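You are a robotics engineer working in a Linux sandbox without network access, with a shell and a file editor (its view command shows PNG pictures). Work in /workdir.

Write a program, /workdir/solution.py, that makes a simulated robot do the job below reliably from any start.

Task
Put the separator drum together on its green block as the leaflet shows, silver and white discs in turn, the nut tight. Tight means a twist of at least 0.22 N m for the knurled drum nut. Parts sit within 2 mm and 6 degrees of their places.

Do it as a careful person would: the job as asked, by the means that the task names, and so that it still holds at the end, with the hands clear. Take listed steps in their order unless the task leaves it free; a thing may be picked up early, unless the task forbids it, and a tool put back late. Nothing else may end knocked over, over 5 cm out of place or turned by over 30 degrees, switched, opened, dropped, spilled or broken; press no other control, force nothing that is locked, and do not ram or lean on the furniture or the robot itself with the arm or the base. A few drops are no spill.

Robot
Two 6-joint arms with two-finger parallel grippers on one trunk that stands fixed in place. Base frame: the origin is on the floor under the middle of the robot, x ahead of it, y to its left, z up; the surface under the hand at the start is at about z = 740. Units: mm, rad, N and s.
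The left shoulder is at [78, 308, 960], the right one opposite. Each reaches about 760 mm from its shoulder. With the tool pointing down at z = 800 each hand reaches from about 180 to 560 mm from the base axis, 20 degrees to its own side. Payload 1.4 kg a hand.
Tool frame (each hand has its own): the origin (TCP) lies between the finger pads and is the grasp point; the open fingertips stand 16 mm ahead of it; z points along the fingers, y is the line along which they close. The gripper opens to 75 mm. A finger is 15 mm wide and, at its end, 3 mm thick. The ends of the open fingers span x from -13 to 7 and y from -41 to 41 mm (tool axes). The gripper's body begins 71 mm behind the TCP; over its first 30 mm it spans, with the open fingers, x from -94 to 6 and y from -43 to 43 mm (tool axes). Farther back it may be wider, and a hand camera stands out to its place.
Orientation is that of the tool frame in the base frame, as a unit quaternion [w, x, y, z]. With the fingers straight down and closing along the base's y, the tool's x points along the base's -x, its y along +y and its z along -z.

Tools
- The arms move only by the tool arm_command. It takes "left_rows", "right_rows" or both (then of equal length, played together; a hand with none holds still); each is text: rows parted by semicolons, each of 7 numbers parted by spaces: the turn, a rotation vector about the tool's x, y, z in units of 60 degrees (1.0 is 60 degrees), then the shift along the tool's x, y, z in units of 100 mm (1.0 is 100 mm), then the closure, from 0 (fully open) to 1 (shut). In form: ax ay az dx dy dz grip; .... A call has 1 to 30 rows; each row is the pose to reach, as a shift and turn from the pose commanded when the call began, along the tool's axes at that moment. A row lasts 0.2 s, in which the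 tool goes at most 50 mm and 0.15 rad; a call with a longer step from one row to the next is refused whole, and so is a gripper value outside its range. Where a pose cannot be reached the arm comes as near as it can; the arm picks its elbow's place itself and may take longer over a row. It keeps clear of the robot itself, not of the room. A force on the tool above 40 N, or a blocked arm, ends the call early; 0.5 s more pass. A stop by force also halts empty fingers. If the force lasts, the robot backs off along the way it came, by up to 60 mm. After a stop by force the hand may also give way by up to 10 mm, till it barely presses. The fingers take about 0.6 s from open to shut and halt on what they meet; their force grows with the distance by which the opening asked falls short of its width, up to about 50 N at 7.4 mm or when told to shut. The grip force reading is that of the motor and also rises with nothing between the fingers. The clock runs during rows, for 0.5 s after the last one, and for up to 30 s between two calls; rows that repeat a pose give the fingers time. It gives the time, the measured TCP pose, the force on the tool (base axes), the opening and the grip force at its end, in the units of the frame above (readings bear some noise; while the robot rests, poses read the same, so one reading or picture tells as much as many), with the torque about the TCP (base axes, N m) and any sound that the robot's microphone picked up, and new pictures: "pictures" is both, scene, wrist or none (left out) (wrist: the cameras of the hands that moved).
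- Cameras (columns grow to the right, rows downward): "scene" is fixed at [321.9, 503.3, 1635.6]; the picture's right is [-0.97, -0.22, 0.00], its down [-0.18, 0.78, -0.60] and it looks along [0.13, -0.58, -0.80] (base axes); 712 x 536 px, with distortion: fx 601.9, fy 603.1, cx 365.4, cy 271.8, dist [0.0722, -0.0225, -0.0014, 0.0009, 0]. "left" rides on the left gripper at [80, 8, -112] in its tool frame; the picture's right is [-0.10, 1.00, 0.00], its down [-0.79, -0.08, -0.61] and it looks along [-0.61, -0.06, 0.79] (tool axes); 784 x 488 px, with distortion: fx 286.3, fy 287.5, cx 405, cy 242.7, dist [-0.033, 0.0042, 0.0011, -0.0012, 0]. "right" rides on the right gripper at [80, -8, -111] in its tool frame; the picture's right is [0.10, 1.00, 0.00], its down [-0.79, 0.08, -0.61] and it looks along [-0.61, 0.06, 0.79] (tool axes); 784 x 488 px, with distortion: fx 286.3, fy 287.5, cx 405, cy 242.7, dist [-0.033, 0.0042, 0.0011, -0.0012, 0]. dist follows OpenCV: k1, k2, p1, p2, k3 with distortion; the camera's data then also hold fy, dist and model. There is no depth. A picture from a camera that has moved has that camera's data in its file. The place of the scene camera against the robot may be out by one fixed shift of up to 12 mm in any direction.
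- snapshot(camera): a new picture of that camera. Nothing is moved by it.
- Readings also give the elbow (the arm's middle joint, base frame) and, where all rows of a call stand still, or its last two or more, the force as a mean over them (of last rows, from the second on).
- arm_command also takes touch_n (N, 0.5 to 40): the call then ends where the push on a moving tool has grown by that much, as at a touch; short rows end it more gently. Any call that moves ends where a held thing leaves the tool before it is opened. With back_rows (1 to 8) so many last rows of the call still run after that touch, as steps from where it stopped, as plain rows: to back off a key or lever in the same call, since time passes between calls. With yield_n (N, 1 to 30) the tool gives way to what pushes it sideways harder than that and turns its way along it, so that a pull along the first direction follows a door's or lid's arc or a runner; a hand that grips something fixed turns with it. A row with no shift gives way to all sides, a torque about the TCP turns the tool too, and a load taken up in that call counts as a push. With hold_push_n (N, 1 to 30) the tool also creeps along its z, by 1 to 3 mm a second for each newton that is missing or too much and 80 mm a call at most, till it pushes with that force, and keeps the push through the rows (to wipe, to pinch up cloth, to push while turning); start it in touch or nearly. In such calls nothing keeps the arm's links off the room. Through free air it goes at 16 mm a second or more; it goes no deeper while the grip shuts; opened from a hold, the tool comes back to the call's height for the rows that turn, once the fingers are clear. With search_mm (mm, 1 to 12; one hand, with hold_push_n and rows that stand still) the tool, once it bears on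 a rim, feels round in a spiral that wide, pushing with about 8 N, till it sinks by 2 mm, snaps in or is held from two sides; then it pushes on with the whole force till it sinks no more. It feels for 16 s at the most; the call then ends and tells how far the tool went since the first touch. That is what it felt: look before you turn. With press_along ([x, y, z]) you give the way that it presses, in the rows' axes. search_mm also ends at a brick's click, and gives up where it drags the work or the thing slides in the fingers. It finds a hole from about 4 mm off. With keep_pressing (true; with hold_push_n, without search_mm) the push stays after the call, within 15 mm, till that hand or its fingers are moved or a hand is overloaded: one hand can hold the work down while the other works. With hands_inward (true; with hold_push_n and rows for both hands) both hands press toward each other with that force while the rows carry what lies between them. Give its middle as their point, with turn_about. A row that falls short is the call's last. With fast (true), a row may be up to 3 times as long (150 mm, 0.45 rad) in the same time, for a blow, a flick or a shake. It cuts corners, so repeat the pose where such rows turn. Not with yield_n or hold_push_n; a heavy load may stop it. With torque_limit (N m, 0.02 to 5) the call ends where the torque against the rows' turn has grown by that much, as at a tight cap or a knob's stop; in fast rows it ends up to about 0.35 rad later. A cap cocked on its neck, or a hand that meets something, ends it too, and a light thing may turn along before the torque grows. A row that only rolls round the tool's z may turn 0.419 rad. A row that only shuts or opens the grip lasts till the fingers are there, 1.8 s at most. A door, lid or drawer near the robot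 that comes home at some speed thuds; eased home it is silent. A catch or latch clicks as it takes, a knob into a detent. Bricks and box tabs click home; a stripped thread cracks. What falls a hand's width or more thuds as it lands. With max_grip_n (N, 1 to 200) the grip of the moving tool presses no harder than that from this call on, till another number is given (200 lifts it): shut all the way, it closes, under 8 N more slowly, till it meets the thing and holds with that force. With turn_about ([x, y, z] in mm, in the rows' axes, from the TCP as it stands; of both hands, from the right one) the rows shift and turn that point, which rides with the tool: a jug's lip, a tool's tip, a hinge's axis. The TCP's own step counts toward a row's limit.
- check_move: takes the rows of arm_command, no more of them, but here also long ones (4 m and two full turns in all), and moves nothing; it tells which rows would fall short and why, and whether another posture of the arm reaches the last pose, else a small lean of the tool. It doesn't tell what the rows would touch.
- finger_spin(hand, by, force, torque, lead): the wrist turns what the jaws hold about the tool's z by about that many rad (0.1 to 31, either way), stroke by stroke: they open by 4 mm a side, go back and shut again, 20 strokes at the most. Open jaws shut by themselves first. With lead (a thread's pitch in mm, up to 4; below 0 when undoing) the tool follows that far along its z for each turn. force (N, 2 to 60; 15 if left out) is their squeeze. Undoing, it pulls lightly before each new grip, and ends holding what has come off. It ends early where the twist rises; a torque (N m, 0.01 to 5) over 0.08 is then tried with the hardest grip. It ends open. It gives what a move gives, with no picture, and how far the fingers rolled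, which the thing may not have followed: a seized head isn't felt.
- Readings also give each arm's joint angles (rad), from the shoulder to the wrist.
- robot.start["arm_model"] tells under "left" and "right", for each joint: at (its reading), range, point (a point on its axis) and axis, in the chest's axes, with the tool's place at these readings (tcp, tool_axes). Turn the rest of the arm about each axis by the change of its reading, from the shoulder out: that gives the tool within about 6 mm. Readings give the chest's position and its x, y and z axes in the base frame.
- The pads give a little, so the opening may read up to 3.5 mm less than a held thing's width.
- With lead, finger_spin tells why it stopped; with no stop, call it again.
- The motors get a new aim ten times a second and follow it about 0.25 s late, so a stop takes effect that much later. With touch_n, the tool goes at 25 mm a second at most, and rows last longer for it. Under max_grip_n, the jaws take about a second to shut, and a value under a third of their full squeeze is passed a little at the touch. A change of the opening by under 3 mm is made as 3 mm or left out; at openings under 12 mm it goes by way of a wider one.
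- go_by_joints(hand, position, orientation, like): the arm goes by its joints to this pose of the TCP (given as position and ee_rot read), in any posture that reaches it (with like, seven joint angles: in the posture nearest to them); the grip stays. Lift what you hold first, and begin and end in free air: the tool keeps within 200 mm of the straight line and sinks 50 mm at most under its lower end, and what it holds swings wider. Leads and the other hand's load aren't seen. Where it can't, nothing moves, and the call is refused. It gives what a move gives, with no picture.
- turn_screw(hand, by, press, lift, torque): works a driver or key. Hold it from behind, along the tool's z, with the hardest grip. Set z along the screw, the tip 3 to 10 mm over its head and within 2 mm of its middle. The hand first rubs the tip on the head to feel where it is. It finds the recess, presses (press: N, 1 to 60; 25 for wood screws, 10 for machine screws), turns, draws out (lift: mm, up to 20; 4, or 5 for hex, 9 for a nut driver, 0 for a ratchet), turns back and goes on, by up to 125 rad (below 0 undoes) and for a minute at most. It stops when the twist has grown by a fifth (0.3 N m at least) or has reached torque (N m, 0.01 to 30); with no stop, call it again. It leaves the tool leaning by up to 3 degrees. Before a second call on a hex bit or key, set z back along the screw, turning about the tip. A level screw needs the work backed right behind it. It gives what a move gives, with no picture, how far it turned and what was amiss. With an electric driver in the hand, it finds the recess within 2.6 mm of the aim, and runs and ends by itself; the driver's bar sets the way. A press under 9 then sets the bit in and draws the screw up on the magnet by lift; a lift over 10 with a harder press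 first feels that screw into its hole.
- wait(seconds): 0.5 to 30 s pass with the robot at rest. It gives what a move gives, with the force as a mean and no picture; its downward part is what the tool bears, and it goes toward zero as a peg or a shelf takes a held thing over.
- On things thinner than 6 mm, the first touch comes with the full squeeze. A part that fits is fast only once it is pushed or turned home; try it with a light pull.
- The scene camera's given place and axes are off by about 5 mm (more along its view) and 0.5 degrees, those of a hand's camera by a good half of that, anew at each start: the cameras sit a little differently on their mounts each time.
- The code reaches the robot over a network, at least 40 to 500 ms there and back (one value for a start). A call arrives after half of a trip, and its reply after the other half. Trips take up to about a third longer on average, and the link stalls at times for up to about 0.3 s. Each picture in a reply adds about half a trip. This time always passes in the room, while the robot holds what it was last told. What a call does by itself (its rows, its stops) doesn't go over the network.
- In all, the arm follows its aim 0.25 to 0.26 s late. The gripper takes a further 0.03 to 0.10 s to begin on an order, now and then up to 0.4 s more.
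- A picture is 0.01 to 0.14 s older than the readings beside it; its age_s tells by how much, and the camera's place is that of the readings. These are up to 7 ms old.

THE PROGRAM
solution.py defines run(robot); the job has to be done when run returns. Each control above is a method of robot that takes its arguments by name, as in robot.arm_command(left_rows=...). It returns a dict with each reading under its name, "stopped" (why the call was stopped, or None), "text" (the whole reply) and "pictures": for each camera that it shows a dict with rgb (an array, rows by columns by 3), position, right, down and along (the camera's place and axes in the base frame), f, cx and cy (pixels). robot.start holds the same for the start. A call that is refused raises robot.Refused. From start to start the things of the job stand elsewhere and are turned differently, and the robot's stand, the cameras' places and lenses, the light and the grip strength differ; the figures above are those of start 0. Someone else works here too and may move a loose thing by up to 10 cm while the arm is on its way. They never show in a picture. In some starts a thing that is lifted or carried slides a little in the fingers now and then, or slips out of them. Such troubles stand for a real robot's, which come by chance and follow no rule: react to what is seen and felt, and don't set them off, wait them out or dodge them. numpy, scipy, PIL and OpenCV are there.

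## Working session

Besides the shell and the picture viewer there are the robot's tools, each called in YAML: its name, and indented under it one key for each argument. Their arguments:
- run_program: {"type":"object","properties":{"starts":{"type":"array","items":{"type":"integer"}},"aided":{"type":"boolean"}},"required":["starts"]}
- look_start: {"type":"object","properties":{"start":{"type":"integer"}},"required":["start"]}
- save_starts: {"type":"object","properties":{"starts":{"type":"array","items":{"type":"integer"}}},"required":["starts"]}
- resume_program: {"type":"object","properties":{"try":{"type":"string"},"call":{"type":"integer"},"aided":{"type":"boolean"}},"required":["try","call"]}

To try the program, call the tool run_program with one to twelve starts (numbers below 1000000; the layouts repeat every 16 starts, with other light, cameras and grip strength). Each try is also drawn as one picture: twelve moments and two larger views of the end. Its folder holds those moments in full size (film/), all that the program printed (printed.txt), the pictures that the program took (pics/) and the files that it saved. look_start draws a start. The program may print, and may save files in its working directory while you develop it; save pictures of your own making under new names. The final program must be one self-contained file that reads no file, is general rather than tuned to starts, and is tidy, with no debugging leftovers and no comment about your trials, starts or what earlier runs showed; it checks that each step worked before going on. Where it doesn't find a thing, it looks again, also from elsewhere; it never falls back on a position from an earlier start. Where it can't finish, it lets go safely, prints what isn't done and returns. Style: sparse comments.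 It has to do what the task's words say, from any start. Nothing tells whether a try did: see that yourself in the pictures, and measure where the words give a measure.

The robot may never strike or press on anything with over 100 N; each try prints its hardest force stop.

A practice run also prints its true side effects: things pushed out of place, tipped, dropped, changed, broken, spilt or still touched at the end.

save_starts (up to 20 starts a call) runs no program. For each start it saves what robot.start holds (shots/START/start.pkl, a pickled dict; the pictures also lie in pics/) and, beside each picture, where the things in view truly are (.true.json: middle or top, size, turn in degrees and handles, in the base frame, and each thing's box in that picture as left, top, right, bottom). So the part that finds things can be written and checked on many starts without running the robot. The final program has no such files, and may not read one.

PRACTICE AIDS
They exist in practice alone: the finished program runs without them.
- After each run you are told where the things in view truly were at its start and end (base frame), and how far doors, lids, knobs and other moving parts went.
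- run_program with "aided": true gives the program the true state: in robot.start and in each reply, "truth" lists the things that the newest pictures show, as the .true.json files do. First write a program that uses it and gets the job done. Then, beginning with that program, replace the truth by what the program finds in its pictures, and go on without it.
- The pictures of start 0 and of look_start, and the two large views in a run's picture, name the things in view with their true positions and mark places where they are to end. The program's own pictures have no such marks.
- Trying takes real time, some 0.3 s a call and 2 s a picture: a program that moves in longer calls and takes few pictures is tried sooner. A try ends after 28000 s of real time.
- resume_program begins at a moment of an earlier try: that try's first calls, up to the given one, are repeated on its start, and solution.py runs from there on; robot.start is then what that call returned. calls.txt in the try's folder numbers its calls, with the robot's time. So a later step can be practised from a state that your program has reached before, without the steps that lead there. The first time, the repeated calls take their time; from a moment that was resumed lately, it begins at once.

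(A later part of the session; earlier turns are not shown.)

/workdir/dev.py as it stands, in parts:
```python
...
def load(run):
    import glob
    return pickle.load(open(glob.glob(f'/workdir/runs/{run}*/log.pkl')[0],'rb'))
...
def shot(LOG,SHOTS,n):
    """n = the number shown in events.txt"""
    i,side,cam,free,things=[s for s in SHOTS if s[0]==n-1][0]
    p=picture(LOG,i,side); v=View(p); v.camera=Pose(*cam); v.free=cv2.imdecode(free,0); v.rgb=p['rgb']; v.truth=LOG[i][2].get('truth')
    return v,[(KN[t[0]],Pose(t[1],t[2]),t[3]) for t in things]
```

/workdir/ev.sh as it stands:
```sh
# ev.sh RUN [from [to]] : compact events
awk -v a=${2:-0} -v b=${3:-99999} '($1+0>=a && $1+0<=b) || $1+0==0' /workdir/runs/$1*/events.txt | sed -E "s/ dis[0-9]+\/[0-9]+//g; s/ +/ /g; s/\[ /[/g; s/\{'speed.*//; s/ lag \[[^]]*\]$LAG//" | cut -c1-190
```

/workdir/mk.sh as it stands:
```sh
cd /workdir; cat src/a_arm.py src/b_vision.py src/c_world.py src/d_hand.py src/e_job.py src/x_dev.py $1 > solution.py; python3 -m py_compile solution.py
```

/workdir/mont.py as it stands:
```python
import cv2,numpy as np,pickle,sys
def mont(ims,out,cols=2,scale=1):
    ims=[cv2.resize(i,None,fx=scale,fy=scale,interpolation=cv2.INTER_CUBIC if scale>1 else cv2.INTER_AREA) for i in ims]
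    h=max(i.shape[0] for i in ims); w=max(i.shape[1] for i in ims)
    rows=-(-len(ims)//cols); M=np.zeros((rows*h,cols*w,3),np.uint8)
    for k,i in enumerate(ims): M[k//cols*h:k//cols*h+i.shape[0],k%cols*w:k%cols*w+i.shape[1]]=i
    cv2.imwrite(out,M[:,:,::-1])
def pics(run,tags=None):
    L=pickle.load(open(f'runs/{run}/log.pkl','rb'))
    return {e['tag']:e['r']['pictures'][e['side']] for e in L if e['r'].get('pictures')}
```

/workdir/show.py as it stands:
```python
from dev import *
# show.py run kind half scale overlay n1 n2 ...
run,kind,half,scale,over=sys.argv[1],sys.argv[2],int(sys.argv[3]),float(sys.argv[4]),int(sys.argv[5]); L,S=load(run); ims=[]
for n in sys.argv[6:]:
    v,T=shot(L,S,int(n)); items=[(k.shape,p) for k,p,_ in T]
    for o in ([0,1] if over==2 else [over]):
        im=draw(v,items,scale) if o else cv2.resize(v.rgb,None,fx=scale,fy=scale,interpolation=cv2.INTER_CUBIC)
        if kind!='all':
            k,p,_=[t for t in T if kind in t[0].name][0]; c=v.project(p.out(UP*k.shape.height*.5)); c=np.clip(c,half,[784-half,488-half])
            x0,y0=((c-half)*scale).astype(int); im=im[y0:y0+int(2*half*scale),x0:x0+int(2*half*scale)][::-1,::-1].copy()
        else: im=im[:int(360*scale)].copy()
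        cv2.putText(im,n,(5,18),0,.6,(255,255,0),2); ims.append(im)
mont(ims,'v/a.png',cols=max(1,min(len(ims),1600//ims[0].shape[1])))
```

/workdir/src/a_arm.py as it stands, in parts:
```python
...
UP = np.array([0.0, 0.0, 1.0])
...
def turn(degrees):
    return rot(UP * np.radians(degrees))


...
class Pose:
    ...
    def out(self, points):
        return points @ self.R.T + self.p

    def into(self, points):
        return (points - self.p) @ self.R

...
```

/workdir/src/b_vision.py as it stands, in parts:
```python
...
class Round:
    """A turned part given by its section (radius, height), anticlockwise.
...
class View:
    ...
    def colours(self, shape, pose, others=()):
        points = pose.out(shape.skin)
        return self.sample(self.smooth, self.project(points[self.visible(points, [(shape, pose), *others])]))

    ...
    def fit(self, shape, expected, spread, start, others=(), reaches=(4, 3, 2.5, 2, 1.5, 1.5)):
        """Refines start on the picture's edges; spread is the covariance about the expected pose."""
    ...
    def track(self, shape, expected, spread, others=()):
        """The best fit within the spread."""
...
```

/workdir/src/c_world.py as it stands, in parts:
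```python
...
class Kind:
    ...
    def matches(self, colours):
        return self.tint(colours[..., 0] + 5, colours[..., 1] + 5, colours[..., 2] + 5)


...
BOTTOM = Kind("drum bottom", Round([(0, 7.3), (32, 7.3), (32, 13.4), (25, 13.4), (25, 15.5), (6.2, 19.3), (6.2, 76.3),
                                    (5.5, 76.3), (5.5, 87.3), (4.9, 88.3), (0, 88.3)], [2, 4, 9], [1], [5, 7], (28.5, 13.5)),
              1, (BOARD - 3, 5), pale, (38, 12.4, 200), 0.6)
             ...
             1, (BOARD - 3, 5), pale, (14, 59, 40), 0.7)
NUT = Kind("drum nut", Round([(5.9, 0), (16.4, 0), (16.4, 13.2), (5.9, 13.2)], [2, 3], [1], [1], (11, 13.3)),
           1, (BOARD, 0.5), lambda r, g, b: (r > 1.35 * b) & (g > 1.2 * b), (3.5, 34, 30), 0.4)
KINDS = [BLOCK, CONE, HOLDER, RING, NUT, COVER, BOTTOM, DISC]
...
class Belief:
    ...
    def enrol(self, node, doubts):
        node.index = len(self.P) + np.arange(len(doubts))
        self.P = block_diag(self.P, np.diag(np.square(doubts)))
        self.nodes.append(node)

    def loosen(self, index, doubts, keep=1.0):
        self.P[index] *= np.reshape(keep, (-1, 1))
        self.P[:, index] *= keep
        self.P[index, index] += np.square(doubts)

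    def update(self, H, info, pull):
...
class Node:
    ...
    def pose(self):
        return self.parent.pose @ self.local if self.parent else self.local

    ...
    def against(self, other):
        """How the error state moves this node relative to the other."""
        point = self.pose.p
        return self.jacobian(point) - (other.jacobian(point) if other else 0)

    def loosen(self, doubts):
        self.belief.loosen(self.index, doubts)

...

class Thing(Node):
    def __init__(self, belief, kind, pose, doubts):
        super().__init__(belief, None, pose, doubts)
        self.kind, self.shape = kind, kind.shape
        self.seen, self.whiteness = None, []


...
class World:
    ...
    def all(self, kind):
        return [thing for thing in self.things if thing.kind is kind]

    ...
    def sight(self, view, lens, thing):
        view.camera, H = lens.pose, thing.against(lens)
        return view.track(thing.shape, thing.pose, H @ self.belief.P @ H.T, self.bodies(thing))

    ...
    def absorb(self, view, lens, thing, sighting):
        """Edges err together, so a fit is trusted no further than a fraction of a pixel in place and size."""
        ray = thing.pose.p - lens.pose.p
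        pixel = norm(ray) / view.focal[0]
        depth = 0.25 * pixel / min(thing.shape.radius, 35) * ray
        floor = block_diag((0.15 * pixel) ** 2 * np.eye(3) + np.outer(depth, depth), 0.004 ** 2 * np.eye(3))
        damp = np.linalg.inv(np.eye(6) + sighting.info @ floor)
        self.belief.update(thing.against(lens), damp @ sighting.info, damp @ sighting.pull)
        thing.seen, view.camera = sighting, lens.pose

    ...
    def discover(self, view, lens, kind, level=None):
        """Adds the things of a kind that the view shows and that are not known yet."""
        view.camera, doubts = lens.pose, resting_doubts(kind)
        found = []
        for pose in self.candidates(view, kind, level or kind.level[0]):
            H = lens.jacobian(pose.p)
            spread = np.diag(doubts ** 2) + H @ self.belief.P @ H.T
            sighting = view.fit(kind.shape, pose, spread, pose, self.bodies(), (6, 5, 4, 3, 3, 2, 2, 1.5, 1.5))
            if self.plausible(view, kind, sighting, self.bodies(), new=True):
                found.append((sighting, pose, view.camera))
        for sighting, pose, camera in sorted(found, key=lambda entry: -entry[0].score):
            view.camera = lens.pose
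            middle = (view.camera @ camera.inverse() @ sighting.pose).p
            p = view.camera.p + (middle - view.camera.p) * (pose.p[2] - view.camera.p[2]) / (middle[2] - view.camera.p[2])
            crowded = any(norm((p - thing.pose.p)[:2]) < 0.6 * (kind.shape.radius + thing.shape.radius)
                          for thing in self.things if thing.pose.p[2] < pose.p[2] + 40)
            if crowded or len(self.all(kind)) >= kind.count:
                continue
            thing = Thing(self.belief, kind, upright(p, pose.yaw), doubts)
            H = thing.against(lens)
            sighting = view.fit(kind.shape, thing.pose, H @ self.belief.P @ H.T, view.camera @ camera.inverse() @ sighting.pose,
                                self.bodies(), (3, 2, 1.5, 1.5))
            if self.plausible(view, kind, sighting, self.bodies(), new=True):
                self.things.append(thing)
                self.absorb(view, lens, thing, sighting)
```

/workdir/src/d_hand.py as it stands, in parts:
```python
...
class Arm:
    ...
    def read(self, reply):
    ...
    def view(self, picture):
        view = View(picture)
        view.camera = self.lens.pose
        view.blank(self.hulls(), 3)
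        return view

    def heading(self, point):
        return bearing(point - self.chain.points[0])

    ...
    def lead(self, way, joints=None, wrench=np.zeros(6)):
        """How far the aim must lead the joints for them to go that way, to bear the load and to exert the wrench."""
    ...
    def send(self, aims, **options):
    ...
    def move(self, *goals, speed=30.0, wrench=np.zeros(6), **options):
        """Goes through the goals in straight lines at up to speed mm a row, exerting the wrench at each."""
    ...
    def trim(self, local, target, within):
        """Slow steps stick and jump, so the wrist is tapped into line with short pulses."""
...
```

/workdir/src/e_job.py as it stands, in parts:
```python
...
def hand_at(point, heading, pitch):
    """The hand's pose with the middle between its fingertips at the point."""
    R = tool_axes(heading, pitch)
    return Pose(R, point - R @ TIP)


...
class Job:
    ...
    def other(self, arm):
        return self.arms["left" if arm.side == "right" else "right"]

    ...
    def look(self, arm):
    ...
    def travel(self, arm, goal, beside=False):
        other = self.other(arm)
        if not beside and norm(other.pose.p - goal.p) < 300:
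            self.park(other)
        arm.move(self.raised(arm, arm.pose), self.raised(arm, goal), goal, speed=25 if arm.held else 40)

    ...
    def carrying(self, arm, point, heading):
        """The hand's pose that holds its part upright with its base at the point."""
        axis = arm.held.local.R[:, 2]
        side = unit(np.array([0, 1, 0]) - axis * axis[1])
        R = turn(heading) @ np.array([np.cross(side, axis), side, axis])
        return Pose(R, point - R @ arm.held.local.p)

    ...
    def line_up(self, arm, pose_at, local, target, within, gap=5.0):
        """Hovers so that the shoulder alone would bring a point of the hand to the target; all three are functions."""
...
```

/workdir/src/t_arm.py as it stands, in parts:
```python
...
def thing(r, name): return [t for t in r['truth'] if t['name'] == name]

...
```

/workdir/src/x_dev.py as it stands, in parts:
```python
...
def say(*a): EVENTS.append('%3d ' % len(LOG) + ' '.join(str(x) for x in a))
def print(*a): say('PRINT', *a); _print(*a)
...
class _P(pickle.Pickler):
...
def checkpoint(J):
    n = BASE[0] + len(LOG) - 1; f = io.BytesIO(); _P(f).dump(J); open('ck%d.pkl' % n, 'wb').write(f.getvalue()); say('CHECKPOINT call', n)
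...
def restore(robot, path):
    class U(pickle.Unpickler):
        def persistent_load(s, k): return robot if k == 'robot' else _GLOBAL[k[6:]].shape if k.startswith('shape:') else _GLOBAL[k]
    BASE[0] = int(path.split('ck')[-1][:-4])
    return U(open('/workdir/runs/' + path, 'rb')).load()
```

resume_program:
  try: "016_start0"
  call: 355
  aided: true

```text
start 0: the program ran to its end; ended at 636 s after 3 calls; force stops 0; side effects: none; picture: runs/017_start0/film.png
truly, at the start (base frame, mm): green drum block middle [454.0, -79.0, 752.0], turned -158.0 degrees; drum bottom middle [556.0, -270.0, 794.0], turned -19.0 degrees; rubber sealing ring middle [431.0, -356.0, 761.0], turned 1.0 degrees; disc holder middle [525.0, -354.0, 775.0], turned 1.0 degrees; silver disc middle [377.0, 134.0, 768.0], turned 2.0 degrees; white disc middle [380.0, 54.0, 768.0], turned 2.0 degrees; silver disc middle [449.0, 216.0, 768.0], turned 2.0 degrees; white disc middle [525.0, 139.0, 768.0], turned 2.0 degrees; silver disc middle [528.0, 59.0, 768.0], turned 2.0 degrees; white disc middle [454.0, 57.0, 768.0], turned 2.0 degrees; silver disc middle [375.0, 214.0, 768.0], turned 2.0 degrees; red dividing cone middle [451.0, 136.0, 773.0], turned 2.0 degrees; drum cover middle [391.0, -261.0, 779.0], turned -64.0 degrees; knurled drum nut middle [484.0, -293.0, 756.0], turned 1.0 degrees; white drying board middle [472.0, -295.0, 749.0], turned 1.0 degrees; noodle machine crank middle [574.0, 644.0, 927.0], turned to 0.0 degrees (shut 0.0, open 360.0)
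truly, at the end (base frame, mm): green drum block middle [454.0, -79.0, 752.0], turned -158.0 degrees; drum bottom middle [454.0, -78.0, 800.0], turned 22.0 degrees; rubber sealing ring middle [454.0, -77.0, 772.0], turned 40.0 degrees; disc holder middle [453.0, -78.0, 798.0], turned 41.0 degrees; silver disc middle [453.0, -78.0, 786.0], turned -15.0 degrees; silver disc middle [453.0, -78.0, 794.0], turned -22.0 degrees; silver disc middle [452.0, -78.0, 782.0], turned -24.0 degrees; drum cover middle [454.0, -78.0, 803.0], turned -41.0 degrees; knurled drum nut middle [484.0, -293.0, 756.0], turned 1.0 degrees; white drying board middle [472.0, -295.0, 749.0], turned 1.0 degrees; drum leaflet middle [755.0, -73.0, 873.0], turned -98.0 degrees; peg board middle [451.0, 136.0, 760.0], turned 2.0 degrees
truly, parts that move: noodle machine crank turns from 0 (shut) to 360 (open) degrees: 0 at the start, 0 to 0 on the way, 0 at the end
Traceback (most recent call last):
  File "solution.py", line 1096, in run
    try: f(Spy(robot))
         ~^^^^^^^^^^^^
  File "solution.py", line 1164, in run
    J.pick(arm,t,arm.heading(t.pose.p),p); hd=arm.heading(b.pose.p)
    ~~~~~~^^^^^^^^^^^^^^^^^^^^^^^^^^^^^^^
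  File "solution.py", line 961, in pick
    raise Lost(f"the {kind.name} is not where it was")
<run_path>.Lost: the drum nut is not where it was
```

```bash
cd /workdir && LAG=X sh ev.sh 017
```

```text
 2 move r t633 [480.2 -295. 805.9] d [28.2 -213.7 -78. ] err [-1.6 -0.5 -0.6 -0. -0.1 -0.1] lag [-6 22 4 -9 -14 -11] 
 3 grip r (56,) 55.7 0.0 shift [-0.2 -0. -0.2]
 4 look r jump [0.1 0.8 0.8] blo56/2
 4 Traceback (most recent call last):
 File "solution.py", line 1096, in run
 try: f(Spy(robot))
 ~^^^^^^^^^^^^
 File "solution.py", line 1164, in run
 J.pick(arm,t,arm.heading(t.pose.p),p); hd=arm.heading(b.pose.p)
 ~~~~~~^^^^^^^^^^^^^^^^^^^^^^^^^^^^^^^
 File "solution.py", line 961, in pick
 raise Lost(f"the {kind.name} is not where it was")
<run_path>.Lost: the drum nut is not where it was
```

```bash
cd /workdir && python3 show.py 017 nut 70 5 2 4 && python3 - <<'E'
from dev import *
L,S=load('017'); v,T=shot(L,S,4); k,p,_=[t for t in T if t[0] is NUT][0]
s=v.track(k.shape,p,np.diag([4,4,1,1e-4,1e-4,1e-6])); print(s.score,s.share,s.strain,s.pose.p-p.p); c=v.colours(k.shape,s.pose); print(c[::3],k.matches(c).mean())
E
```

```text
0.7117391782515894 1.0 0.26568734319711457 [ 0.45  0.35 -0.3 ]
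[[229.   227.43 179.55]
 [228.77 227.66 179.86]
 [231.11 232.05 190.07]
 [232.   233.5  192.73]
 [231.31 233.29 193.46]
 [232.05 234.53 196.3 ]
 [231.44 233.41 193.96]
 [232.91 234.77 193.07]
 [231.97 231.47 187.19]
 [229.17 227.78 181.39]
 [229.22 228.14 182.05]
 [229.45 228.92 182.94]] 0.0
```

View /workdir/v/a.png

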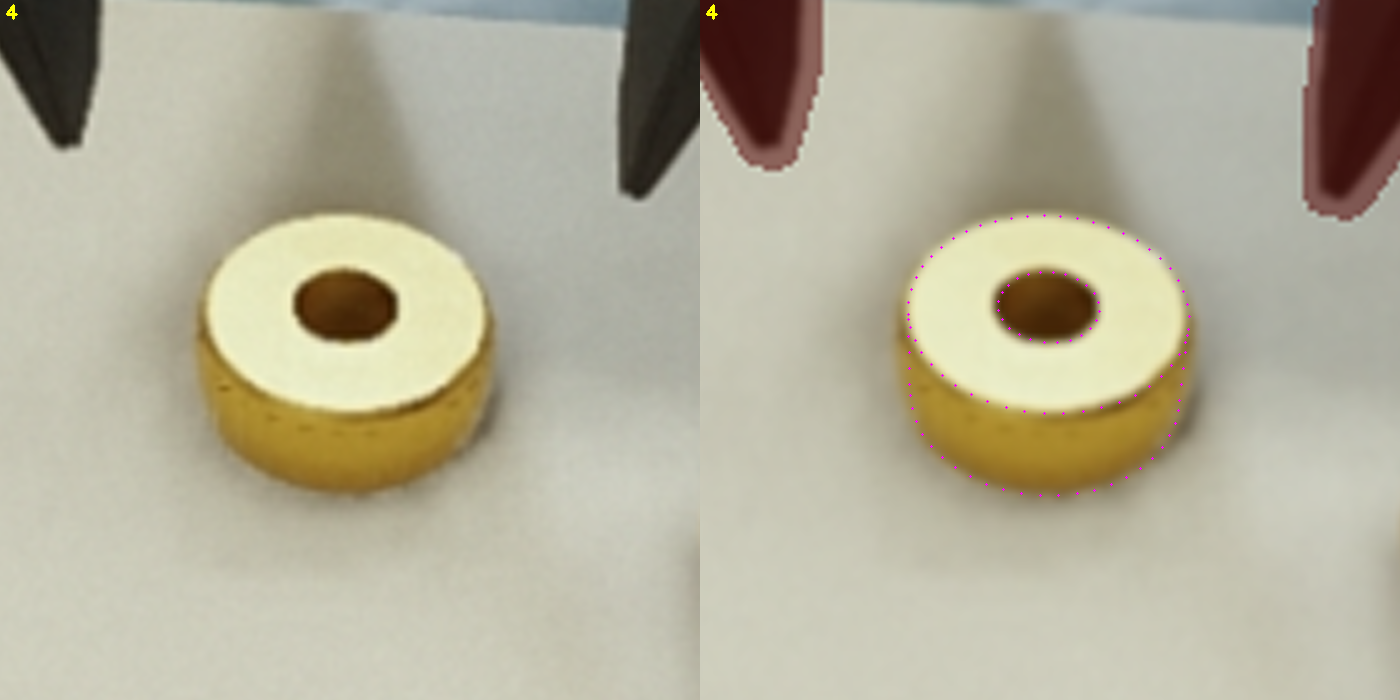

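```bash
cd /workdir && python3 - <<'E'
from dev import *
V=[]
for run,ns in (('017',[4]),('012',[4,6,12]),('015',[18,20,24]),('016',[156])):
    L,S=load(run)
    for n in ns:
        v,T=shot(L,S,n); V.append((v,[t for t in T if t[0] is NUT][0][1],[(t[0].shape,t[1]) for t in T if t[0] is not NUT]))
res=[]
for R in (16.8,17.1,17.4,17.7):
  for rt in (15.9,16.2,16.5):
    for c in (0.8,1.4,2):
      for cre,con in (([3,5],[1,2]),([3,5],[1,2,4]))[:1]:
        sh=Round([(5.9,0),(rt,0),(R,c),(R,13-c),(rt,13),(5.9,13)],[4,5],[1,2,3],[2],(R,6))
        s=[v.fit(sh,p,np.diag([4,4,4,1e-4,1e-4,1e-6]),p,o,(3,2,2,1.5,1.5,1.5)) for v,p,o in V]
        res.append((np.mean([x.score for x in s]).round(3),R,rt,c,np.round([x.score for x in s],2),s[0].pose.p-V[0][1].p))
for r in sorted(res,key=lambda r:-r[0])[:6]: print(r)
for v,p,o in V: c=v.colours(sh,p,o); print(len(c),np.median(c,axis=0),NUT.matches(c).mean())
E
```

```text
(np.float64(0.617), 17.1, 15.9, 2, array([0.71, 0.66, 0.66, 0.65, 0.58, 0.6 , 0.59, 0.5 ]), array([-2.1 ,  0.17,  2.4 ]))
(np.float64(0.614), 17.4, 16.2, 1.4, array([0.72, 0.66, 0.67, 0.66, 0.55, 0.58, 0.56, 0.51]), array([-0.02,  0.29,  0.43]))
(np.float64(0.613), 16.8, 15.9, 1.4, array([0.7 , 0.64, 0.65, 0.63, 0.59, 0.61, 0.59, 0.5 ]), array([-2.33,  0.15,  2.62]))
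(np.float64(0.613), 17.1, 15.9, 1.4, array([0.7 , 0.65, 0.66, 0.64, 0.57, 0.6 , 0.58, 0.49]), array([-1.71,  0.17,  2.09]))
(np.float64(0.613), 17.4, 16.2, 2, array([0.72, 0.67, 0.67, 0.66, 0.55, 0.57, 0.56, 0.51]), array([-0.37,  0.27,  0.71]))
(np.float64(0.611), 17.1, 16.2, 1.4, array([0.71, 0.66, 0.66, 0.66, 0.55, 0.57, 0.56, 0.51]), array([-0.78,  0.23,  1.09]))
18 [156.34 124.81  56.05] 1.0
18 [159.75 123.73  46.72] 0.9444444444444444
18 [134.74 106.56  36.83] 0.9444444444444444
11 [154.79 118.08  42.38] 1.0
17 [163.58 128.73  68.37] 1.0
17 [158.32 125.62  60.12] 1.0
17 [152.35 119.13  65.02] 0.9411764705882353
12 [87.5  68.25 35.21] 1.0
```

```bash
cd /workdir && python3 - <<'E'
s=open('src/c_world.py').read()
s=s.replace('''Round([(5.9, 0), (16.4, 0), (16.4, 13.2), (5.9, 13.2)], [2, 3], [1], [1], (11, 13.3)),
           1,''','''Round([(5.9, 0), (16.2, 0), (17.4, 1.4), (17.4, 11.6), (16.2, 13), (5.9, 13)],
                             [4, 5], [1, 2, 3], [2], (17.4, 6)),
           1,''')
open('src/c_world.py','w').write(s)
E
sh mk.sh x4.py
```

```text
(no output)
```

resume_program:
  try: "016_start0"
  call: 355
  aided: true

```text
start 0: the program ran to its end; ended at 674 s after 24 calls; force stops 0; side effects: none; picture: runs/018_start0/film.png
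truly, at the start (base frame, mm): green drum block middle [454.0, -79.0, 752.0], turned -158.0 degrees; drum bottom middle [556.0, -270.0, 794.0], turned -19.0 degrees; rubber sealing ring middle [431.0, -356.0, 761.0], turned 1.0 degrees; disc holder middle [525.0, -354.0, 775.0], turned 1.0 degrees; silver disc middle [377.0, 134.0, 768.0], turned 2.0 degrees; white disc middle [380.0, 54.0, 768.0], turned 2.0 degrees; silver disc middle [449.0, 216.0, 768.0], turned 2.0 degrees; white disc middle [525.0, 139.0, 768.0], turned 2.0 degrees; silver disc middle [528.0, 59.0, 768.0], turned 2.0 degrees; white disc middle [454.0, 57.0, 768.0], turned 2.0 degrees; silver disc middle [375.0, 214.0, 768.0], turned 2.0 degrees; red dividing cone middle [451.0, 136.0, 773.0], turned 2.0 degrees; drum cover middle [391.0, -261.0, 779.0], turned -64.0 degrees; knurled drum nut middle [484.0, -293.0, 756.0], turned 1.0 degrees; white drying board middle [472.0, -295.0, 749.0], turned 1.0 degrees; noodle machine crank middle [574.0, 644.0, 927.0], turned to 0.0 degrees (shut 0.0, open 360.0)
truly, at the end (base frame, mm): green drum block middle [454.0, -79.0, 752.0], turned -158.0 degrees; drum bottom middle [453.0, -79.0, 800.0], turned 20.0 degrees; rubber sealing ring middle [451.0, -80.0, 774.0], turned 41.0 degrees; drum cover middle [454.0, -79.0, 805.0], turned -43.0 degrees; knurled drum nut middle [453.0, -79.0, 849.0], turned -11.0 degrees; peg board middle [451.0, 136.0, 760.0], turned 2.0 degrees; white drying board middle [472.0, -295.0, 749.0], turned 1.0 degrees; drum leaflet middle [755.0, -73.0, 873.0], turned -98.0 degrees; noodle machine crank middle [574.0, 644.0, 927.0], turned to 0.0 degrees (shut 0.0, open 360.0); noodle tray middle [560.0, 700.0, 852.0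], turned 0.0 degrees
truly, parts that move: noodle machine crank turns from 0 (shut) to 360 (open) degrees: 0 at the start, 0 to 0 on the way, 0 at the end
```

```bash
cd /workdir && LAG=X sh ev.sh 018
```

```text
 2 move r t633 [480.2 -295. 805.9] d [28.2 -213.7 -78. ] err [-1.2 -0.5 -0.4 0.1 -0.1 0. ] lag [-5 21 7 -11 -10 -9] 
 3 grip r (56,) 55.7 0.0 shift [-0.3 0. -0.6]
 4 look r jump [-0.2 0.7 0.5] blo56/1 nut70/0
 5 move r t638 [479.9 -294.7 779.9] d [1.3 0.1 -25.4] err [-0.1 -0.3 0.3 -0.1 -0.3 0. ] lag [7 22 10 -10 10 13] 
 6 look r jump [-0.1 -0. 0.4] blo59/1 nut68/0
 7 move r t641 [479.6 -294.7 767.9] d [-0. 0.4 -12.6] err [0.4 0.1 0.6 0.1 -0.1 0.1] lag [7 19 16 -17 -10 14] 
 8 grip r (0, 30) 34.2 29.4 shift [0. 0.3 -0.2]
 9 move r t645 [480. -294.2 798.3] d [0. 0. 30.] err [-1.1 0.3 -3.3 -0. 0.5 -0.1] lag [6 -39 -19 8 -14 11] 
 10 look r jump [-0. -0.2 0.4] blo57/0 nut69/0
 10 held drum nut seen local [1.5 0.3 19.2] at [483.9 -293.8 776.9] tilt 0.4 open 34.2 true tilt 1 err [1.7 -0.5 -0.5]
 11 move r t652 [450.4 -82.2 887.6] d [-28.4 212. 92.1] err [-1. 0.8 -2.8 0.1 0.3 0.2] lag [6 18 -26 13 -11 -14] 
 12 look r jump [0.3 -0.1 0.4] blo54/0 nut76/0 cov56/1 bot62/7
 12 held drum nut seen local [1.3 0.3 19.4] at [454.3 -78.7 866.5] tilt 0.5 open 34.2 true tilt 1 err [3.1 0.7 -0.8]
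 12 CHECKPOINT call 366
 13 move r t655 [451.4 -81.4 868.9] d [1.6 0.2 -16.3] err [0.1 -0.2 0.5 0.2 0. -0.1] lag [-5 20 13 -19 -9 12] 
 13 trim 0.13 -> 0.13 in 0
 14 look r jump [-0.8 0. -1.4] blo53/1 nut74/0 cov54/2 bot66/3
 14 held drum nut seen local [1.3 0.3 19.5] at [455.3 -78.5 849.3] tilt 0.3 open 34.2 true tilt 0 err [2.2 0.9 -0.1]
 18 dip False 10.3 -> 2.1 [-0.8 -0.5 -8.2] lag [-2 40 -3 1 -4 2]
 19 look r jump [0.6 -0.1 0.6] blo54/5 nut74/7 cov39/9 bot49/7
 19 held drum nut seen local [1. 0.3 19.1] at [455.2 -79.1 842. ] tilt 1.0 open 34.2 true tilt 0 err [2.3 0.4 -0.3]
 19 [0.5 -0.2 85.1]
 19 == REPORT drum nut seen local [1. 0.3 19.1] tilt 159.7 ('knurled drum nut', array([-1., 1., 97.]), [843.0, 856.0], 0, 29.0, [35.0, 35.0, 13.0])
 19 CHECKPOINT call 373
 20 move r t666 [449.2 -80.4 859.3] d [-1.6 1.5 -1.1] err [0.8 -1. 1.2 0. -0.5 0.4] lag [8 -19 11 29 9 22] 
 21 look r jump [-0.6 0.8 0.5] blo39/5 nut74/0 cov41/2
 21 held drum nut seen local [1. 0.2 19. ] at [455. -79.4 843. ] tilt 0.4 open 34.2 true tilt 0 err [1.8 1.1 -0.4]
 21 [0.1 -0.3 86. ] [0.06, -0.03, 0.14]
 21 == REPORT drum nut seen local [1. 0.2 19. ] tilt 159.7 ('knurled drum nut', array([-1., 0., 98.]), [843.0, 856.0], 0, 9.0, [35.0, 35.0, 13.0])
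 22 move r t671 [449.2 -78.5 860.1] d [-0.2 2.2 -1. ] err [1.7 -0.2 1.1 -0.1 -0.3 0.3] lag [7 22 -14 18 9 20] 
 23 look r jump [-0.7 -0.4 -1. ] blo59/7 nut72/0 cov44/8 bot49/5
 23 held drum nut seen local [1. 0.2 18.9] at [455.8 -79.9 842.1] tilt 0.3 open 34.2 true tilt 0 err [2.7 0.6 -0.2]
 23 [0.4 -1.1 85.2] [0.0, 0.01, 0.18]
 23 == REPORT drum nut seen local [1. 0.2 18.9] tilt 159.9 ('knurled drum nut', array([-1., 0., 97.]), [843.0, 856.0], 0, -11.0, [35.0, 35.0, 13.0])
 24 grip r (46,) 46.2 0.1 shift [0.1 0. 0.1]
 25 look r jump [0. -0.1 -0. ] blo59/4 nut70/0 cov44/4 bot51/5
 25 == REPORT drum nut seen local [0.4 -1. 85.4] tilt 0.2 ('knurled drum nut', array([-1., 0., 97.]), [843.0, 856.0], 0, -11.0, [35.0, 35.0, 13.0])
 25 CHECKPOINT call 379
```

```bash
cd /workdir && cat > tr.py <<'E'
from dev import *
# tr.py RUN n0 n1 names... : truth per look
L,S=load(sys.argv[1])
for n,(name,kw,r) in enumerate(L,1):
    if int(sys.argv[2])<=n<=int(sys.argv[3]) and r.get('truth') and r['pictures']:
        print(n,' | '.join('%s %s z%s t%d y%d'%(t['name'].split()[-1],' '.join('%d'%x for x in t['centre']),'-'.join('%d'%x for x in t['foot_top_z']),t['tilt'],t['yaw']) for t in r['truth'] if any(k in t['name'] for k in sys.argv[4:])))
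E
python3 tr.py 018 0 99 block bottom ring cover nut; python3 show.py 018 cover 110 2.4 0 14 19 25
```

```text
1 block 454 -79 752 z740-764 t0 y-158 | bottom 454 -78 800 z756-845 t0 y22 | ring 454 -77 772 z770-774 t0 y40 | cover 454 -78 803 z774-832 t0 y-41
4 block 454 -79 752 z740-764 t0 y-158 | bottom 454 -78 800 z756-845 t0 y22 | ring 454 -77 772 z770-774 t0 y40 | cover 454 -78 803 z774-832 t0 y-41 | nut 484 -293 756 z750-763 t0 y1
6 block 454 -79 752 z740-764 t0 y-158 | bottom 454 -78 800 z756-845 t0 y22 | ring 454 -77 772 z770-774 t0 y40 | cover 454 -78 803 z774-832 t0 y-41 | nut 484 -293 756 z750-763 t0 y1
10 block 454 -79 752 z740-764 t0 y-158 | bottom 454 -78 800 z756-845 t0 y22 | ring 454 -77 772 z770-774 t0 y40 | cover 454 -78 803 z774-832 t0 y-41 | nut 482 -292 784 z777-790 t1 y1
12 block 454 -79 752 z740-764 t0 y-158 | bottom 454 -78 800 z756-845 t0 y22 | ring 454 -77 772 z770-774 t0 y40 | cover 454 -78 803 z774-832 t0 y-41 | nut 451 -78 874 z867-881 t1 y30
14 block 454 -79 752 z740-764 t0 y-158 | bottom 454 -78 800 z756-845 t0 y22 | ring 454 -77 772 z770-774 t0 y40 | cover 454 -78 803 z774-832 t0 y-41 | nut 453 -78 856 z850-863 t0 y30
19 block 454 -79 752 z740-764 t0 y-158 | bottom 453 -78 800 z756-845 t0 y22 | ring 450 -79 774 z769-779 t3 y43 | cover 453 -78 805 z774-837 t3 y-41 | nut 453 -78 849 z843-856 t0 y29
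21 block 454 -79 752 z740-764 t0 y-158 | bottom 453 -79 801 z756-845 t0 y20 | ring 450 -80 774 z769-779 t4 y41 | cover 454 -79 806 z774-837 t4 y-42 | nut 453 -79 850 z843-856 t0 y9
23 block 454 -79 752 z740-764 t0 y-158 | bottom 453 -79 800 z756-845 t0 y20 | ring 451 -80 774 z769-779 t3 y41 | cover 454 -79 805 z774-837 t3 y-43 | nut 453 -79 849 z843-856 t0 y-11
25 block 454 -79 752 z740-764 t0 y-158 | bottom 453 -79 800 z756-845 t0 y20 | ring 451 -80 774 z769-779 t3 y41 | cover 454 -79 805 z774-837 t3 y-43 | nut 453 -79 849 z843-856 t0 y-11
```

View /workdir/v/a.png

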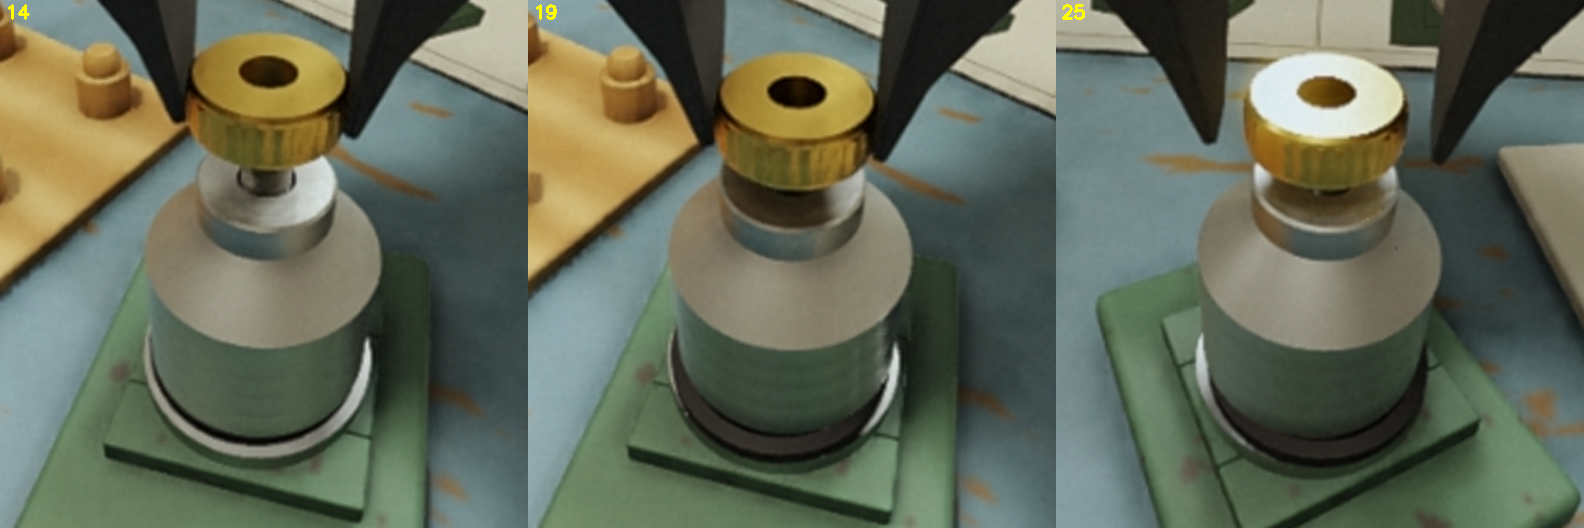

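```bash
cd /workdir && python3 - <<'E'
from dev import *
L,S=load('018')
for n in range(13,26): r=L[n-1][2]; print(n,r['t'],r['right_position'],r['right_force'],r['right_moment'],r['right_opening'],[k for k in r if 'sound' in k or 'mic' in k])
print(L[17][2]['text'])
E
cp x3lib.py x4.py && cat >> x4.py <<'E'
@guarded
def run(robot):
    J=restore(robot,'018_start0/ck366.pkl'); W=J.world
    t=W.all(NUT)[0]; b=W.all(BOTTOM)[0]; arm=J.arms['right']; hd=arm.heading(b.pose.p)
    J.line_up(arm,lambda point: J.carrying(arm,point,hd),lambda: t.local.p,lambda: b.pose.out(UP*88.3),.4,5)
    sh=np.array([0,1,0,0,0,0]); aim=arm.q+arm.lead(.8*sh); arm.way=1.*sh
    for i in range(14):
        aim=aim+sh*.003; arm.send([aim]*2); J.look(arm); say(b.pose.into(t.pose.p),((arm.aim-arm.q)*1000).round())
E
sh mk.sh x4.py
```

```text
13 654.9 [449.3, -80.3, 867.6] [0.3, 0.9, 2.7] [-0.09, 0.02, 0.02] 34.2 []
14 655.7 [449.3, -80.4, 867.5] [-0.3, 1.4, 2.3] [-0.15, 0.06, 0.05] 34.2 []
15 657.4 [448.2, -80.7, 862.1] [-4.5, -3.1, 2.8] [0.01, -0.04, 0.0] 34.2 []
16 659.0 [448.2, -80.6, 861.9] [-8.2, -4.1, 3.4] [-0.01, -0.05, -0.02] 34.2 []
17 660.6 [448.1, -80.3, 861.8] [-3.2, -1.5, 5.2] [-0.05, 0.05, -0.01] 34.2 []
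18 662.1 [449.0, -80.4, 859.6] [-6.0, -2.8, 4.7] [-0.02, -0.09, -0.03] 34.2 []
19 662.9 [449.0, -80.4, 859.6] [-6.0, -2.7, 5.1] [-0.01, -0.15, 0.01] 34.2 []
20 666.3 [447.4, -78.3, 860.9] [5.6, 1.2, -1.5] [0.05, 0.0, 0.14] 34.2 []
21 667.1 [447.4, -78.3, 860.9] [5.4, 1.0, -0.1] [0.06, -0.03, 0.14] 34.2 []
22 670.7 [448.3, -76.1, 859.8] [-5.0, -6.1, 0.6] [0.0, -0.04, 0.17] 34.2 []
23 671.4 [448.2, -76.0, 859.9] [-5.0, -5.2, -0.1] [0.0, 0.01, 0.18] 34.2 []
24 673.4 [448.9, -76.8, 860.2] [0.2, 0.9, 0.0] [-0.01, -0.02, 0.03] 46.2 []
25 674.2 [448.9, -76.8, 860.2] [0.1, 0.0, 0.8] [-0.03, -0.02, 0.0] 46.2 []
t: 662.1
left_position: [307.8, 400.0, 949.7]
left_ee_rot: [0.119, -0.144, 0.982, 0.027]
left_force: [-1.5, -1.3, -0.4]
left_moment: [0.06, -0.07, 0.08]
left_opening: 64.3
left_grasp_force: 0.1
left_joint angles: [-0.37, -0.073, 0.0, 2.004, 0.965, 1.569, -0.08]
left_elbow: [61.1, 300.1, 1222.8]
right_position: [449.0, -80.4, 859.6]
right_ee_rot: [0.164, -0.244, 0.954, 0.053]
right_force: [-6.0, -2.8, 4.7]
right_moment: [-0.02, -0.09, -0.03]
right_opening: 34.2
right_grasp_force: 29.0
right_joint angles: [0.506, 0.59, 0.0, 1.538, 0.667, 1.552, 0.007]
right_elbow: [206.0, -218.8, 1179.0]
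right joints allow a turn about the tool's z of: [2.094, -2.094]
chest position: [-0.2, 0.0, 960.2]
chest axes: [[1.0, 0.0, 0.0001], [0.0, 1.0, 0.0], [-0.0001, 0.0, 1.0]]
```

resume_program:
  try: "018_start0"
  call: 366
  aided: true

```text
start 0: the program ran to its end; ended at 691 s after 39 calls; force stops 0; side effects: drum nut is still touched; picture: runs/019_start0/film.png
truly, at the start (base frame, mm): green drum block middle [454.0, -79.0, 752.0], turned -158.0 degrees; drum bottom middle [556.0, -270.0, 794.0], turned -19.0 degrees; rubber sealing ring middle [431.0, -356.0, 761.0], turned 1.0 degrees; disc holder middle [525.0, -354.0, 775.0], turned 1.0 degrees; silver disc middle [377.0, 134.0, 768.0], turned 2.0 degrees; white disc middle [380.0, 54.0, 768.0], turned 2.0 degrees; silver disc middle [449.0, 216.0, 768.0], turned 2.0 degrees; white disc middle [525.0, 139.0, 768.0], turned 2.0 degrees; silver disc middle [528.0, 59.0, 768.0], turned 2.0 degrees; white disc middle [454.0, 57.0, 768.0], turned 2.0 degrees; silver disc middle [375.0, 214.0, 768.0], turned 2.0 degrees; red dividing cone middle [451.0, 136.0, 773.0], turned 2.0 degrees; drum cover middle [391.0, -261.0, 779.0], turned -64.0 degrees; knurled drum nut middle [484.0, -293.0, 756.0], turned 1.0 degrees; white drying board middle [472.0, -295.0, 749.0], turned 1.0 degrees; noodle machine crank middle [574.0, 644.0, 927.0], turned to 0.0 degrees (shut 0.0, open 360.0)
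truly, at the end (base frame, mm): green drum block middle [454.0, -79.0, 752.0], turned -158.0 degrees; drum bottom middle [453.0, -78.0, 800.0], turned 22.0 degrees; rubber sealing ring middle [452.0, -79.0, 772.0], turned 41.0 degrees; drum cover middle [454.0, -78.0, 804.0], turned -45.0 degrees; knurled drum nut middle [453.0, -78.0, 849.0], turned 28.0 degrees; peg board middle [451.0, 136.0, 760.0], turned 2.0 degrees; white drying board middle [472.0, -295.0, 749.0], turned 1.0 degrees; drum leaflet middle [755.0, -73.0, 873.0], turned -98.0 degrees; noodle machine crank middle [574.0, 644.0, 927.0], turned to 0.0 degrees (shut 0.0, open 360.0); noodle tray middle [560.0, 700.0, 852.0], turned 0.0 degrees
truly, parts that move: noodle machine crank turns from 0 (shut) to 360 (open) degrees: 0 at the start, 0 to 0 on the way, 0 at the end
```

```bash
cd /workdir && sh ev.sh 019 | grep -v -E "held|look"; python3 tr.py 019 0 99 bottom ring cover nut
```

```text
 2 move r t655 [451.4 -81.4 868.9] d [1.6 0.2 -16.3] err [-0.1 -0.5 0. 0.2 0.1 -0.1] 
 5 trim 0.42 -> 0.37 in 3
 8 trim 0.83 -> 0.11 in 2
 11 trim 0.65 -> 0.36 in 2
 14 [0.7 0.2 91.6] [1. 14. -4. -4. 2. -0.]
 16 [0.7 0.1 91.5] [1. 17. -4. -4. 2. -0.]
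 18 [0.6 0.1 91.3] [1. 20. -4. -5. 2. -0.]
 20 [0.5 0.1 91. ] [-1. 22. -4. -5. 0. -0.]
 22 [-0.5 0.3 86.8] [-2. 15. -4. -5. -0. 0.]
 24 [-0.5 0.3 86.7] [-2. 18. -4. -4. -0. 0.]
 26 [-0.4 0.3 86.6] [-1. 20. -3. -4. 0. -0.]
 28 [-0.3 0.2 86.6] [-0. 23. -3. -4. 0. -0.]
 30 [-0.1 0.2 86.4] [0. 26. -3. -5. -0. 0.]
 32 [0.1 -0.3 84.6] [-1. 24. -2. -1. -3. 0.]
 34 [0.3 -0.4 84.5] [-1. 27. -3. 0. -3. 0.]
 36 [0.4 -0.5 84.3] [1. 29. -3. -1. -2. -0.]
 38 [0.6 -0.5 84.4] [1. 32. -2. -1. -2. -0.]
 40 [0.8 -0.6 84.4] [-0. 34. -2. -1. -3. -0.]
1 bottom 454 -78 800 z756-845 t0 y22 | ring 454 -77 772 z770-774 t0 y40 | cover 454 -78 803 z774-832 t0 y-41 | nut 451 -78 874 z867-881 t1 y30
6 bottom 454 -78 800 z756-845 t0 y22 | ring 454 -77 772 z770-774 t0 y40 | cover 454 -78 803 z774-832 t0 y-41 | nut 452 -78 856 z849-863 t0 y30
9 bottom 454 -78 800 z756-845 t0 y22 | ring 454 -77 772 z770-774 t0 y40 | cover 454 -78 803 z774-832 t0 y-41 | nut 454 -78 856 z850-863 t0 y30
12 bottom 454 -78 800 z756-845 t0 y22 | ring 454 -77 772 z770-774 t0 y40 | cover 454 -78 803 z774-832 t0 y-41 | nut 452 -78 856 z850-863 t0 y30
14 bottom 454 -78 800 z756-845 t0 y22 | ring 454 -77 772 z770-774 t0 y40 | cover 454 -78 803 z774-832 t0 y-41 | nut 452 -78 856 z849-863 t0 y30
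16 bottom 454 -78 800 z756-845 t0 y22 | ring 454 -77 772 z770-774 t0 y40 | cover 454 -78 803 z774-832 t0 y-41 | nut 452 -78 856 z849-863 t0 y30
18 bottom 454 -78 800 z756-845 t0 y22 | ring 454 -77 772 z770-774 t0 y40 | cover 454 -78 803 z774-832 t0 y-41 | nut 452 -78 856 z849-862 t0 y30
20 bottom 454 -78 800 z756-845 t0 y22 | ring 454 -77 772 z770-774 t0 y40 | cover 454 -78 803 z774-832 t0 y-41 | nut 452 -78 856 z849-862 t0 y30
22 bottom 454 -78 800 z756-845 t0 y22 | ring 454 -77 772 z770-774 t0 y40 | cover 454 -78 803 z774-832 t0 y-41 | nut 451 -78 851 z845-858 t1 y30
24 bottom 454 -78 800 z756-845 t0 y22 | ring 454 -77 772 z770-774 t0 y40 | cover 454 -78 803 z774-832 t0 y-41 | nut 451 -78 851 z845-858 t1 y30
26 bottom 454 -78 800 z756-845 t0 y22 | ring 454 -77 772 z770-774 t0 y40 | cover 454 -78 803 z774-832 t0 y-41 | nut 451 -78 851 z845-858 t1 y30
28 bottom 454 -78 800 z756-845 t0 y22 | ring 454 -77 772 z770-774 t0 y40 | cover 454 -78 803 z774-832 t0 y-41 | nut 451 -78 851 z845-858 t1 y30
30 bottom 454 -78 800 z756-845 t0 y22 | ring 454 -77 772 z770-775 t0 y40 | cover 454 -78 803 z774-832 t0 y-41 | nut 452 -78 851 z845-858 t1 y30
32 bottom 453 -78 800 z756-845 t0 y22 | ring 452 -79 772 z770-775 t0 y41 | cover 454 -78 804 z774-834 t1 y-45 | nut 453 -78 849 z843-856 t0 y28
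34 bottom 453 -78 800 z756-845 t0 y22 | ring 452 -79 772 z770-775 t0 y41 | cover 454 -78 804 z774-834 t1 y-45 | nut 453 -78 849 z843-856 t0 y28
36 bottom 453 -78 800 z756-845 t0 y22 | ring 452 -79 772 z770-775 t0 y41 | cover 454 -78 804 z774-834 t1 y-45 | nut 453 -78 849 z843-856 t0 y28
38 bottom 453 -78 800 z756-845 t0 y22 | ring 452 -79 772 z770-775 t0 y41 | cover 454 -78 804 z774-833 t1 y-45 | nut 453 -78 849 z843-856 t0 y28
40 bottom 453 -78 800 z756-845 t0 y22 | ring 452 -79 772 z770-775 t0 y41 | cover 454 -78 804 z774-833 t1 y-45 | nut 453 -78 849 z843-856 t0 y28
```

```bash
cd /workdir && python3 - <<'E'
s=open('src/c_world.py').read()
s=s.replace('''class Thing(Node):
    def __init__(self, belief, kind, pose, doubts):
        super().__init__(belief, None, pose, doubts)
        self.kind, self.shape = kind, kind.shape
        self.seen, self.whiteness = None, []
''','''class Excess:
    """By what share a thing looks larger than its shape, which one camera takes for its being nearer."""

    def __init__(self, belief, doubt):
        self.share = 0.0
        belief.enrol(self, [doubt])

    def correct(self, change):
        self.share += change[0]


class Thing(Node):
    def __init__(self, belief, kind, pose, doubts):
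        super().__init__(belief, None, pose, doubts)
        self.kind, self.shape, self.seen = kind, kind.shape, None
        self.excess = Excess(belief, 0.15 / min(kind.shape.radius, 40))

    def apparent(self, lens):
        """The pose in which the lens should see it, and how the error state moves that pose."""
        ray, H = self.pose.p - lens.pose.p, self.against(lens)
        H[:3, self.excess.index[0]] = -ray
        return self.pose + -self.excess.share * ray, H
''')
s=s.replace('''        view.camera, H = lens.pose, thing.against(lens)
        return view.track(thing.shape, thing.pose, H @''','''        view.camera, (pose, H) = lens.pose, thing.apparent(lens)
        return view.track(thing.shape, pose, H @''')
s=s.replace("self.belief.update(thing.against(lens), damp","self.belief.update(thing.apparent(lens)[1], damp")
s=s.replace("            H = thing.against(lens)\n","            H = thing.apparent(lens)[1]\n")
s=s.replace('''Round([(5.9, 0), (16.2, 0), (17.4, 1.4), (17.4, 11.6), (16.2, 13), (5.9, 13)],
                             [4, 5], [1, 2, 3], [2], (17.4, 6)),''','''Round([(5.8, 0), (16, 0), (17.15, 1.4), (17.15, 11.6), (16, 13), (5.8, 13)],
                             [4, 5], [1, 2, 3], [2], (17.2, 6)),''')
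s=s.replace("(5.5, 87.3), (4.9, 88.3), (0, 88.3)]","(5.5, 87.5), (4.9, 88.5), (0, 88.5)]")
open('src/c_world.py','w').write(s)
s=open('src/x_dev.py').read()
s=s.replace("    return U(open('/workdir/runs/' + path, 'rb')).load()","""    J = U(open('/workdir/runs/' + path, 'rb')).load()
    for t in J.world.things:
        if not hasattr(t, 'excess'): t.excess = Excess(J.world.belief, 0.15 / min(t.shape.radius, 40)); t.loosen([1.5, 1.5, 1.5, 0, 0, 0])
    return J
def excess(J): say('EXCESS', ' '.join('%s %.2f(%.2f)' % (t.kind.name.split()[-1][:3], 100 * t.excess.share, 100 * J.world.belief.P[t.excess.index[0], t.excess.index[0]] ** .5) for t in J.world.things))""")
open('src/x_dev.py','w').write(s)
E
cp x3lib.py x4.py && cat >> x4.py <<'E'
@guarded
def run(robot):
    J=restore(robot,'018_start0/ck366.pkl'); W=J.world
    t=W.all(NUT)[0]; b=W.all(BOTTOM)[0]; arm=J.arms['right']; hd=arm.heading(b.pose.p); o=J.other(arm)
    arm.move(J.carrying(arm,b.pose.out(UP*98),hd),speed=10); J.look(arm)
    ho=o.heading(b.pose.p)
    J.travel(o,hand_at(np.r_[(b.pose.p-turn(ho)@[75,0,0])[:2],862],ho,45),beside=True); J.look(o); excess(J); checkpoint(J)
    J.line_up(arm,lambda point: J.carrying(arm,point,hd),lambda: t.local.p,lambda: b.pose.out(UP*87.5),.3,4); J.look(o); excess(J)
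    arm.trim(t.local.p,b.pose.out(UP*87.5),.3)
    sh=np.array([0,1,0,0,0,0]); aim=arm.q+arm.lead(.9*sh); arm.way=1.*sh
    for i in range(8):
        aim=aim+sh*.003; arm.send([aim]*2); J.look(o); say(b.pose.into(t.pose.p),((arm.aim-arm.q)*1000).round())
E
sh mk.sh x4.py
```

```text
(no output)
```

resume_program:
  try: "018_start0"
  call: 366
  aided: true

```text
start 0: the program ran to its end; ended at 681 s after 24 calls; force stops 0; side effects: drum nut is still touched; picture: runs/020_start0/film.png
truly, at the start (base frame, mm): green drum block middle [454.0, -79.0, 752.0], turned -158.0 degrees; drum bottom middle [556.0, -270.0, 794.0], turned -19.0 degrees; rubber sealing ring middle [431.0, -356.0, 761.0], turned 1.0 degrees; disc holder middle [525.0, -354.0, 775.0], turned 1.0 degrees; silver disc middle [377.0, 134.0, 768.0], turned 2.0 degrees; white disc middle [380.0, 54.0, 768.0], turned 2.0 degrees; silver disc middle [449.0, 216.0, 768.0], turned 2.0 degrees; white disc middle [525.0, 139.0, 768.0], turned 2.0 degrees; silver disc middle [528.0, 59.0, 768.0], turned 2.0 degrees; white disc middle [454.0, 57.0, 768.0], turned 2.0 degrees; silver disc middle [375.0, 214.0, 768.0], turned 2.0 degrees; red dividing cone middle [451.0, 136.0, 773.0], turned 2.0 degrees; drum cover middle [391.0, -261.0, 779.0], turned -64.0 degrees; knurled drum nut middle [484.0, -293.0, 756.0], turned 1.0 degrees; white drying board middle [472.0, -295.0, 749.0], turned 1.0 degrees; noodle machine crank middle [574.0, 644.0, 927.0], turned to 0.0 degrees (shut 0.0, open 360.0)
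truly, at the end (base frame, mm): green drum block middle [454.0, -79.0, 752.0], turned -158.0 degrees; drum bottom middle [453.0, -78.0, 800.0], turned 22.0 degrees; rubber sealing ring middle [454.0, -78.0, 772.0], turned 41.0 degrees; drum cover middle [452.0, -79.0, 804.0], turned -41.0 degrees; knurled drum nut middle [453.0, -79.0, 849.0], turned 29.0 degrees; peg board middle [451.0, 136.0, 760.0], turned 2.0 degrees; white drying board middle [472.0, -295.0, 749.0], turned 1.0 degrees; drum leaflet middle [755.0, -73.0, 873.0], turned -98.0 degrees
truly, parts that move: noodle machine crank turns from 0 (shut) to 360 (open) degrees: 0 at the start, 0 to 0 on the way, 0 at the end
```

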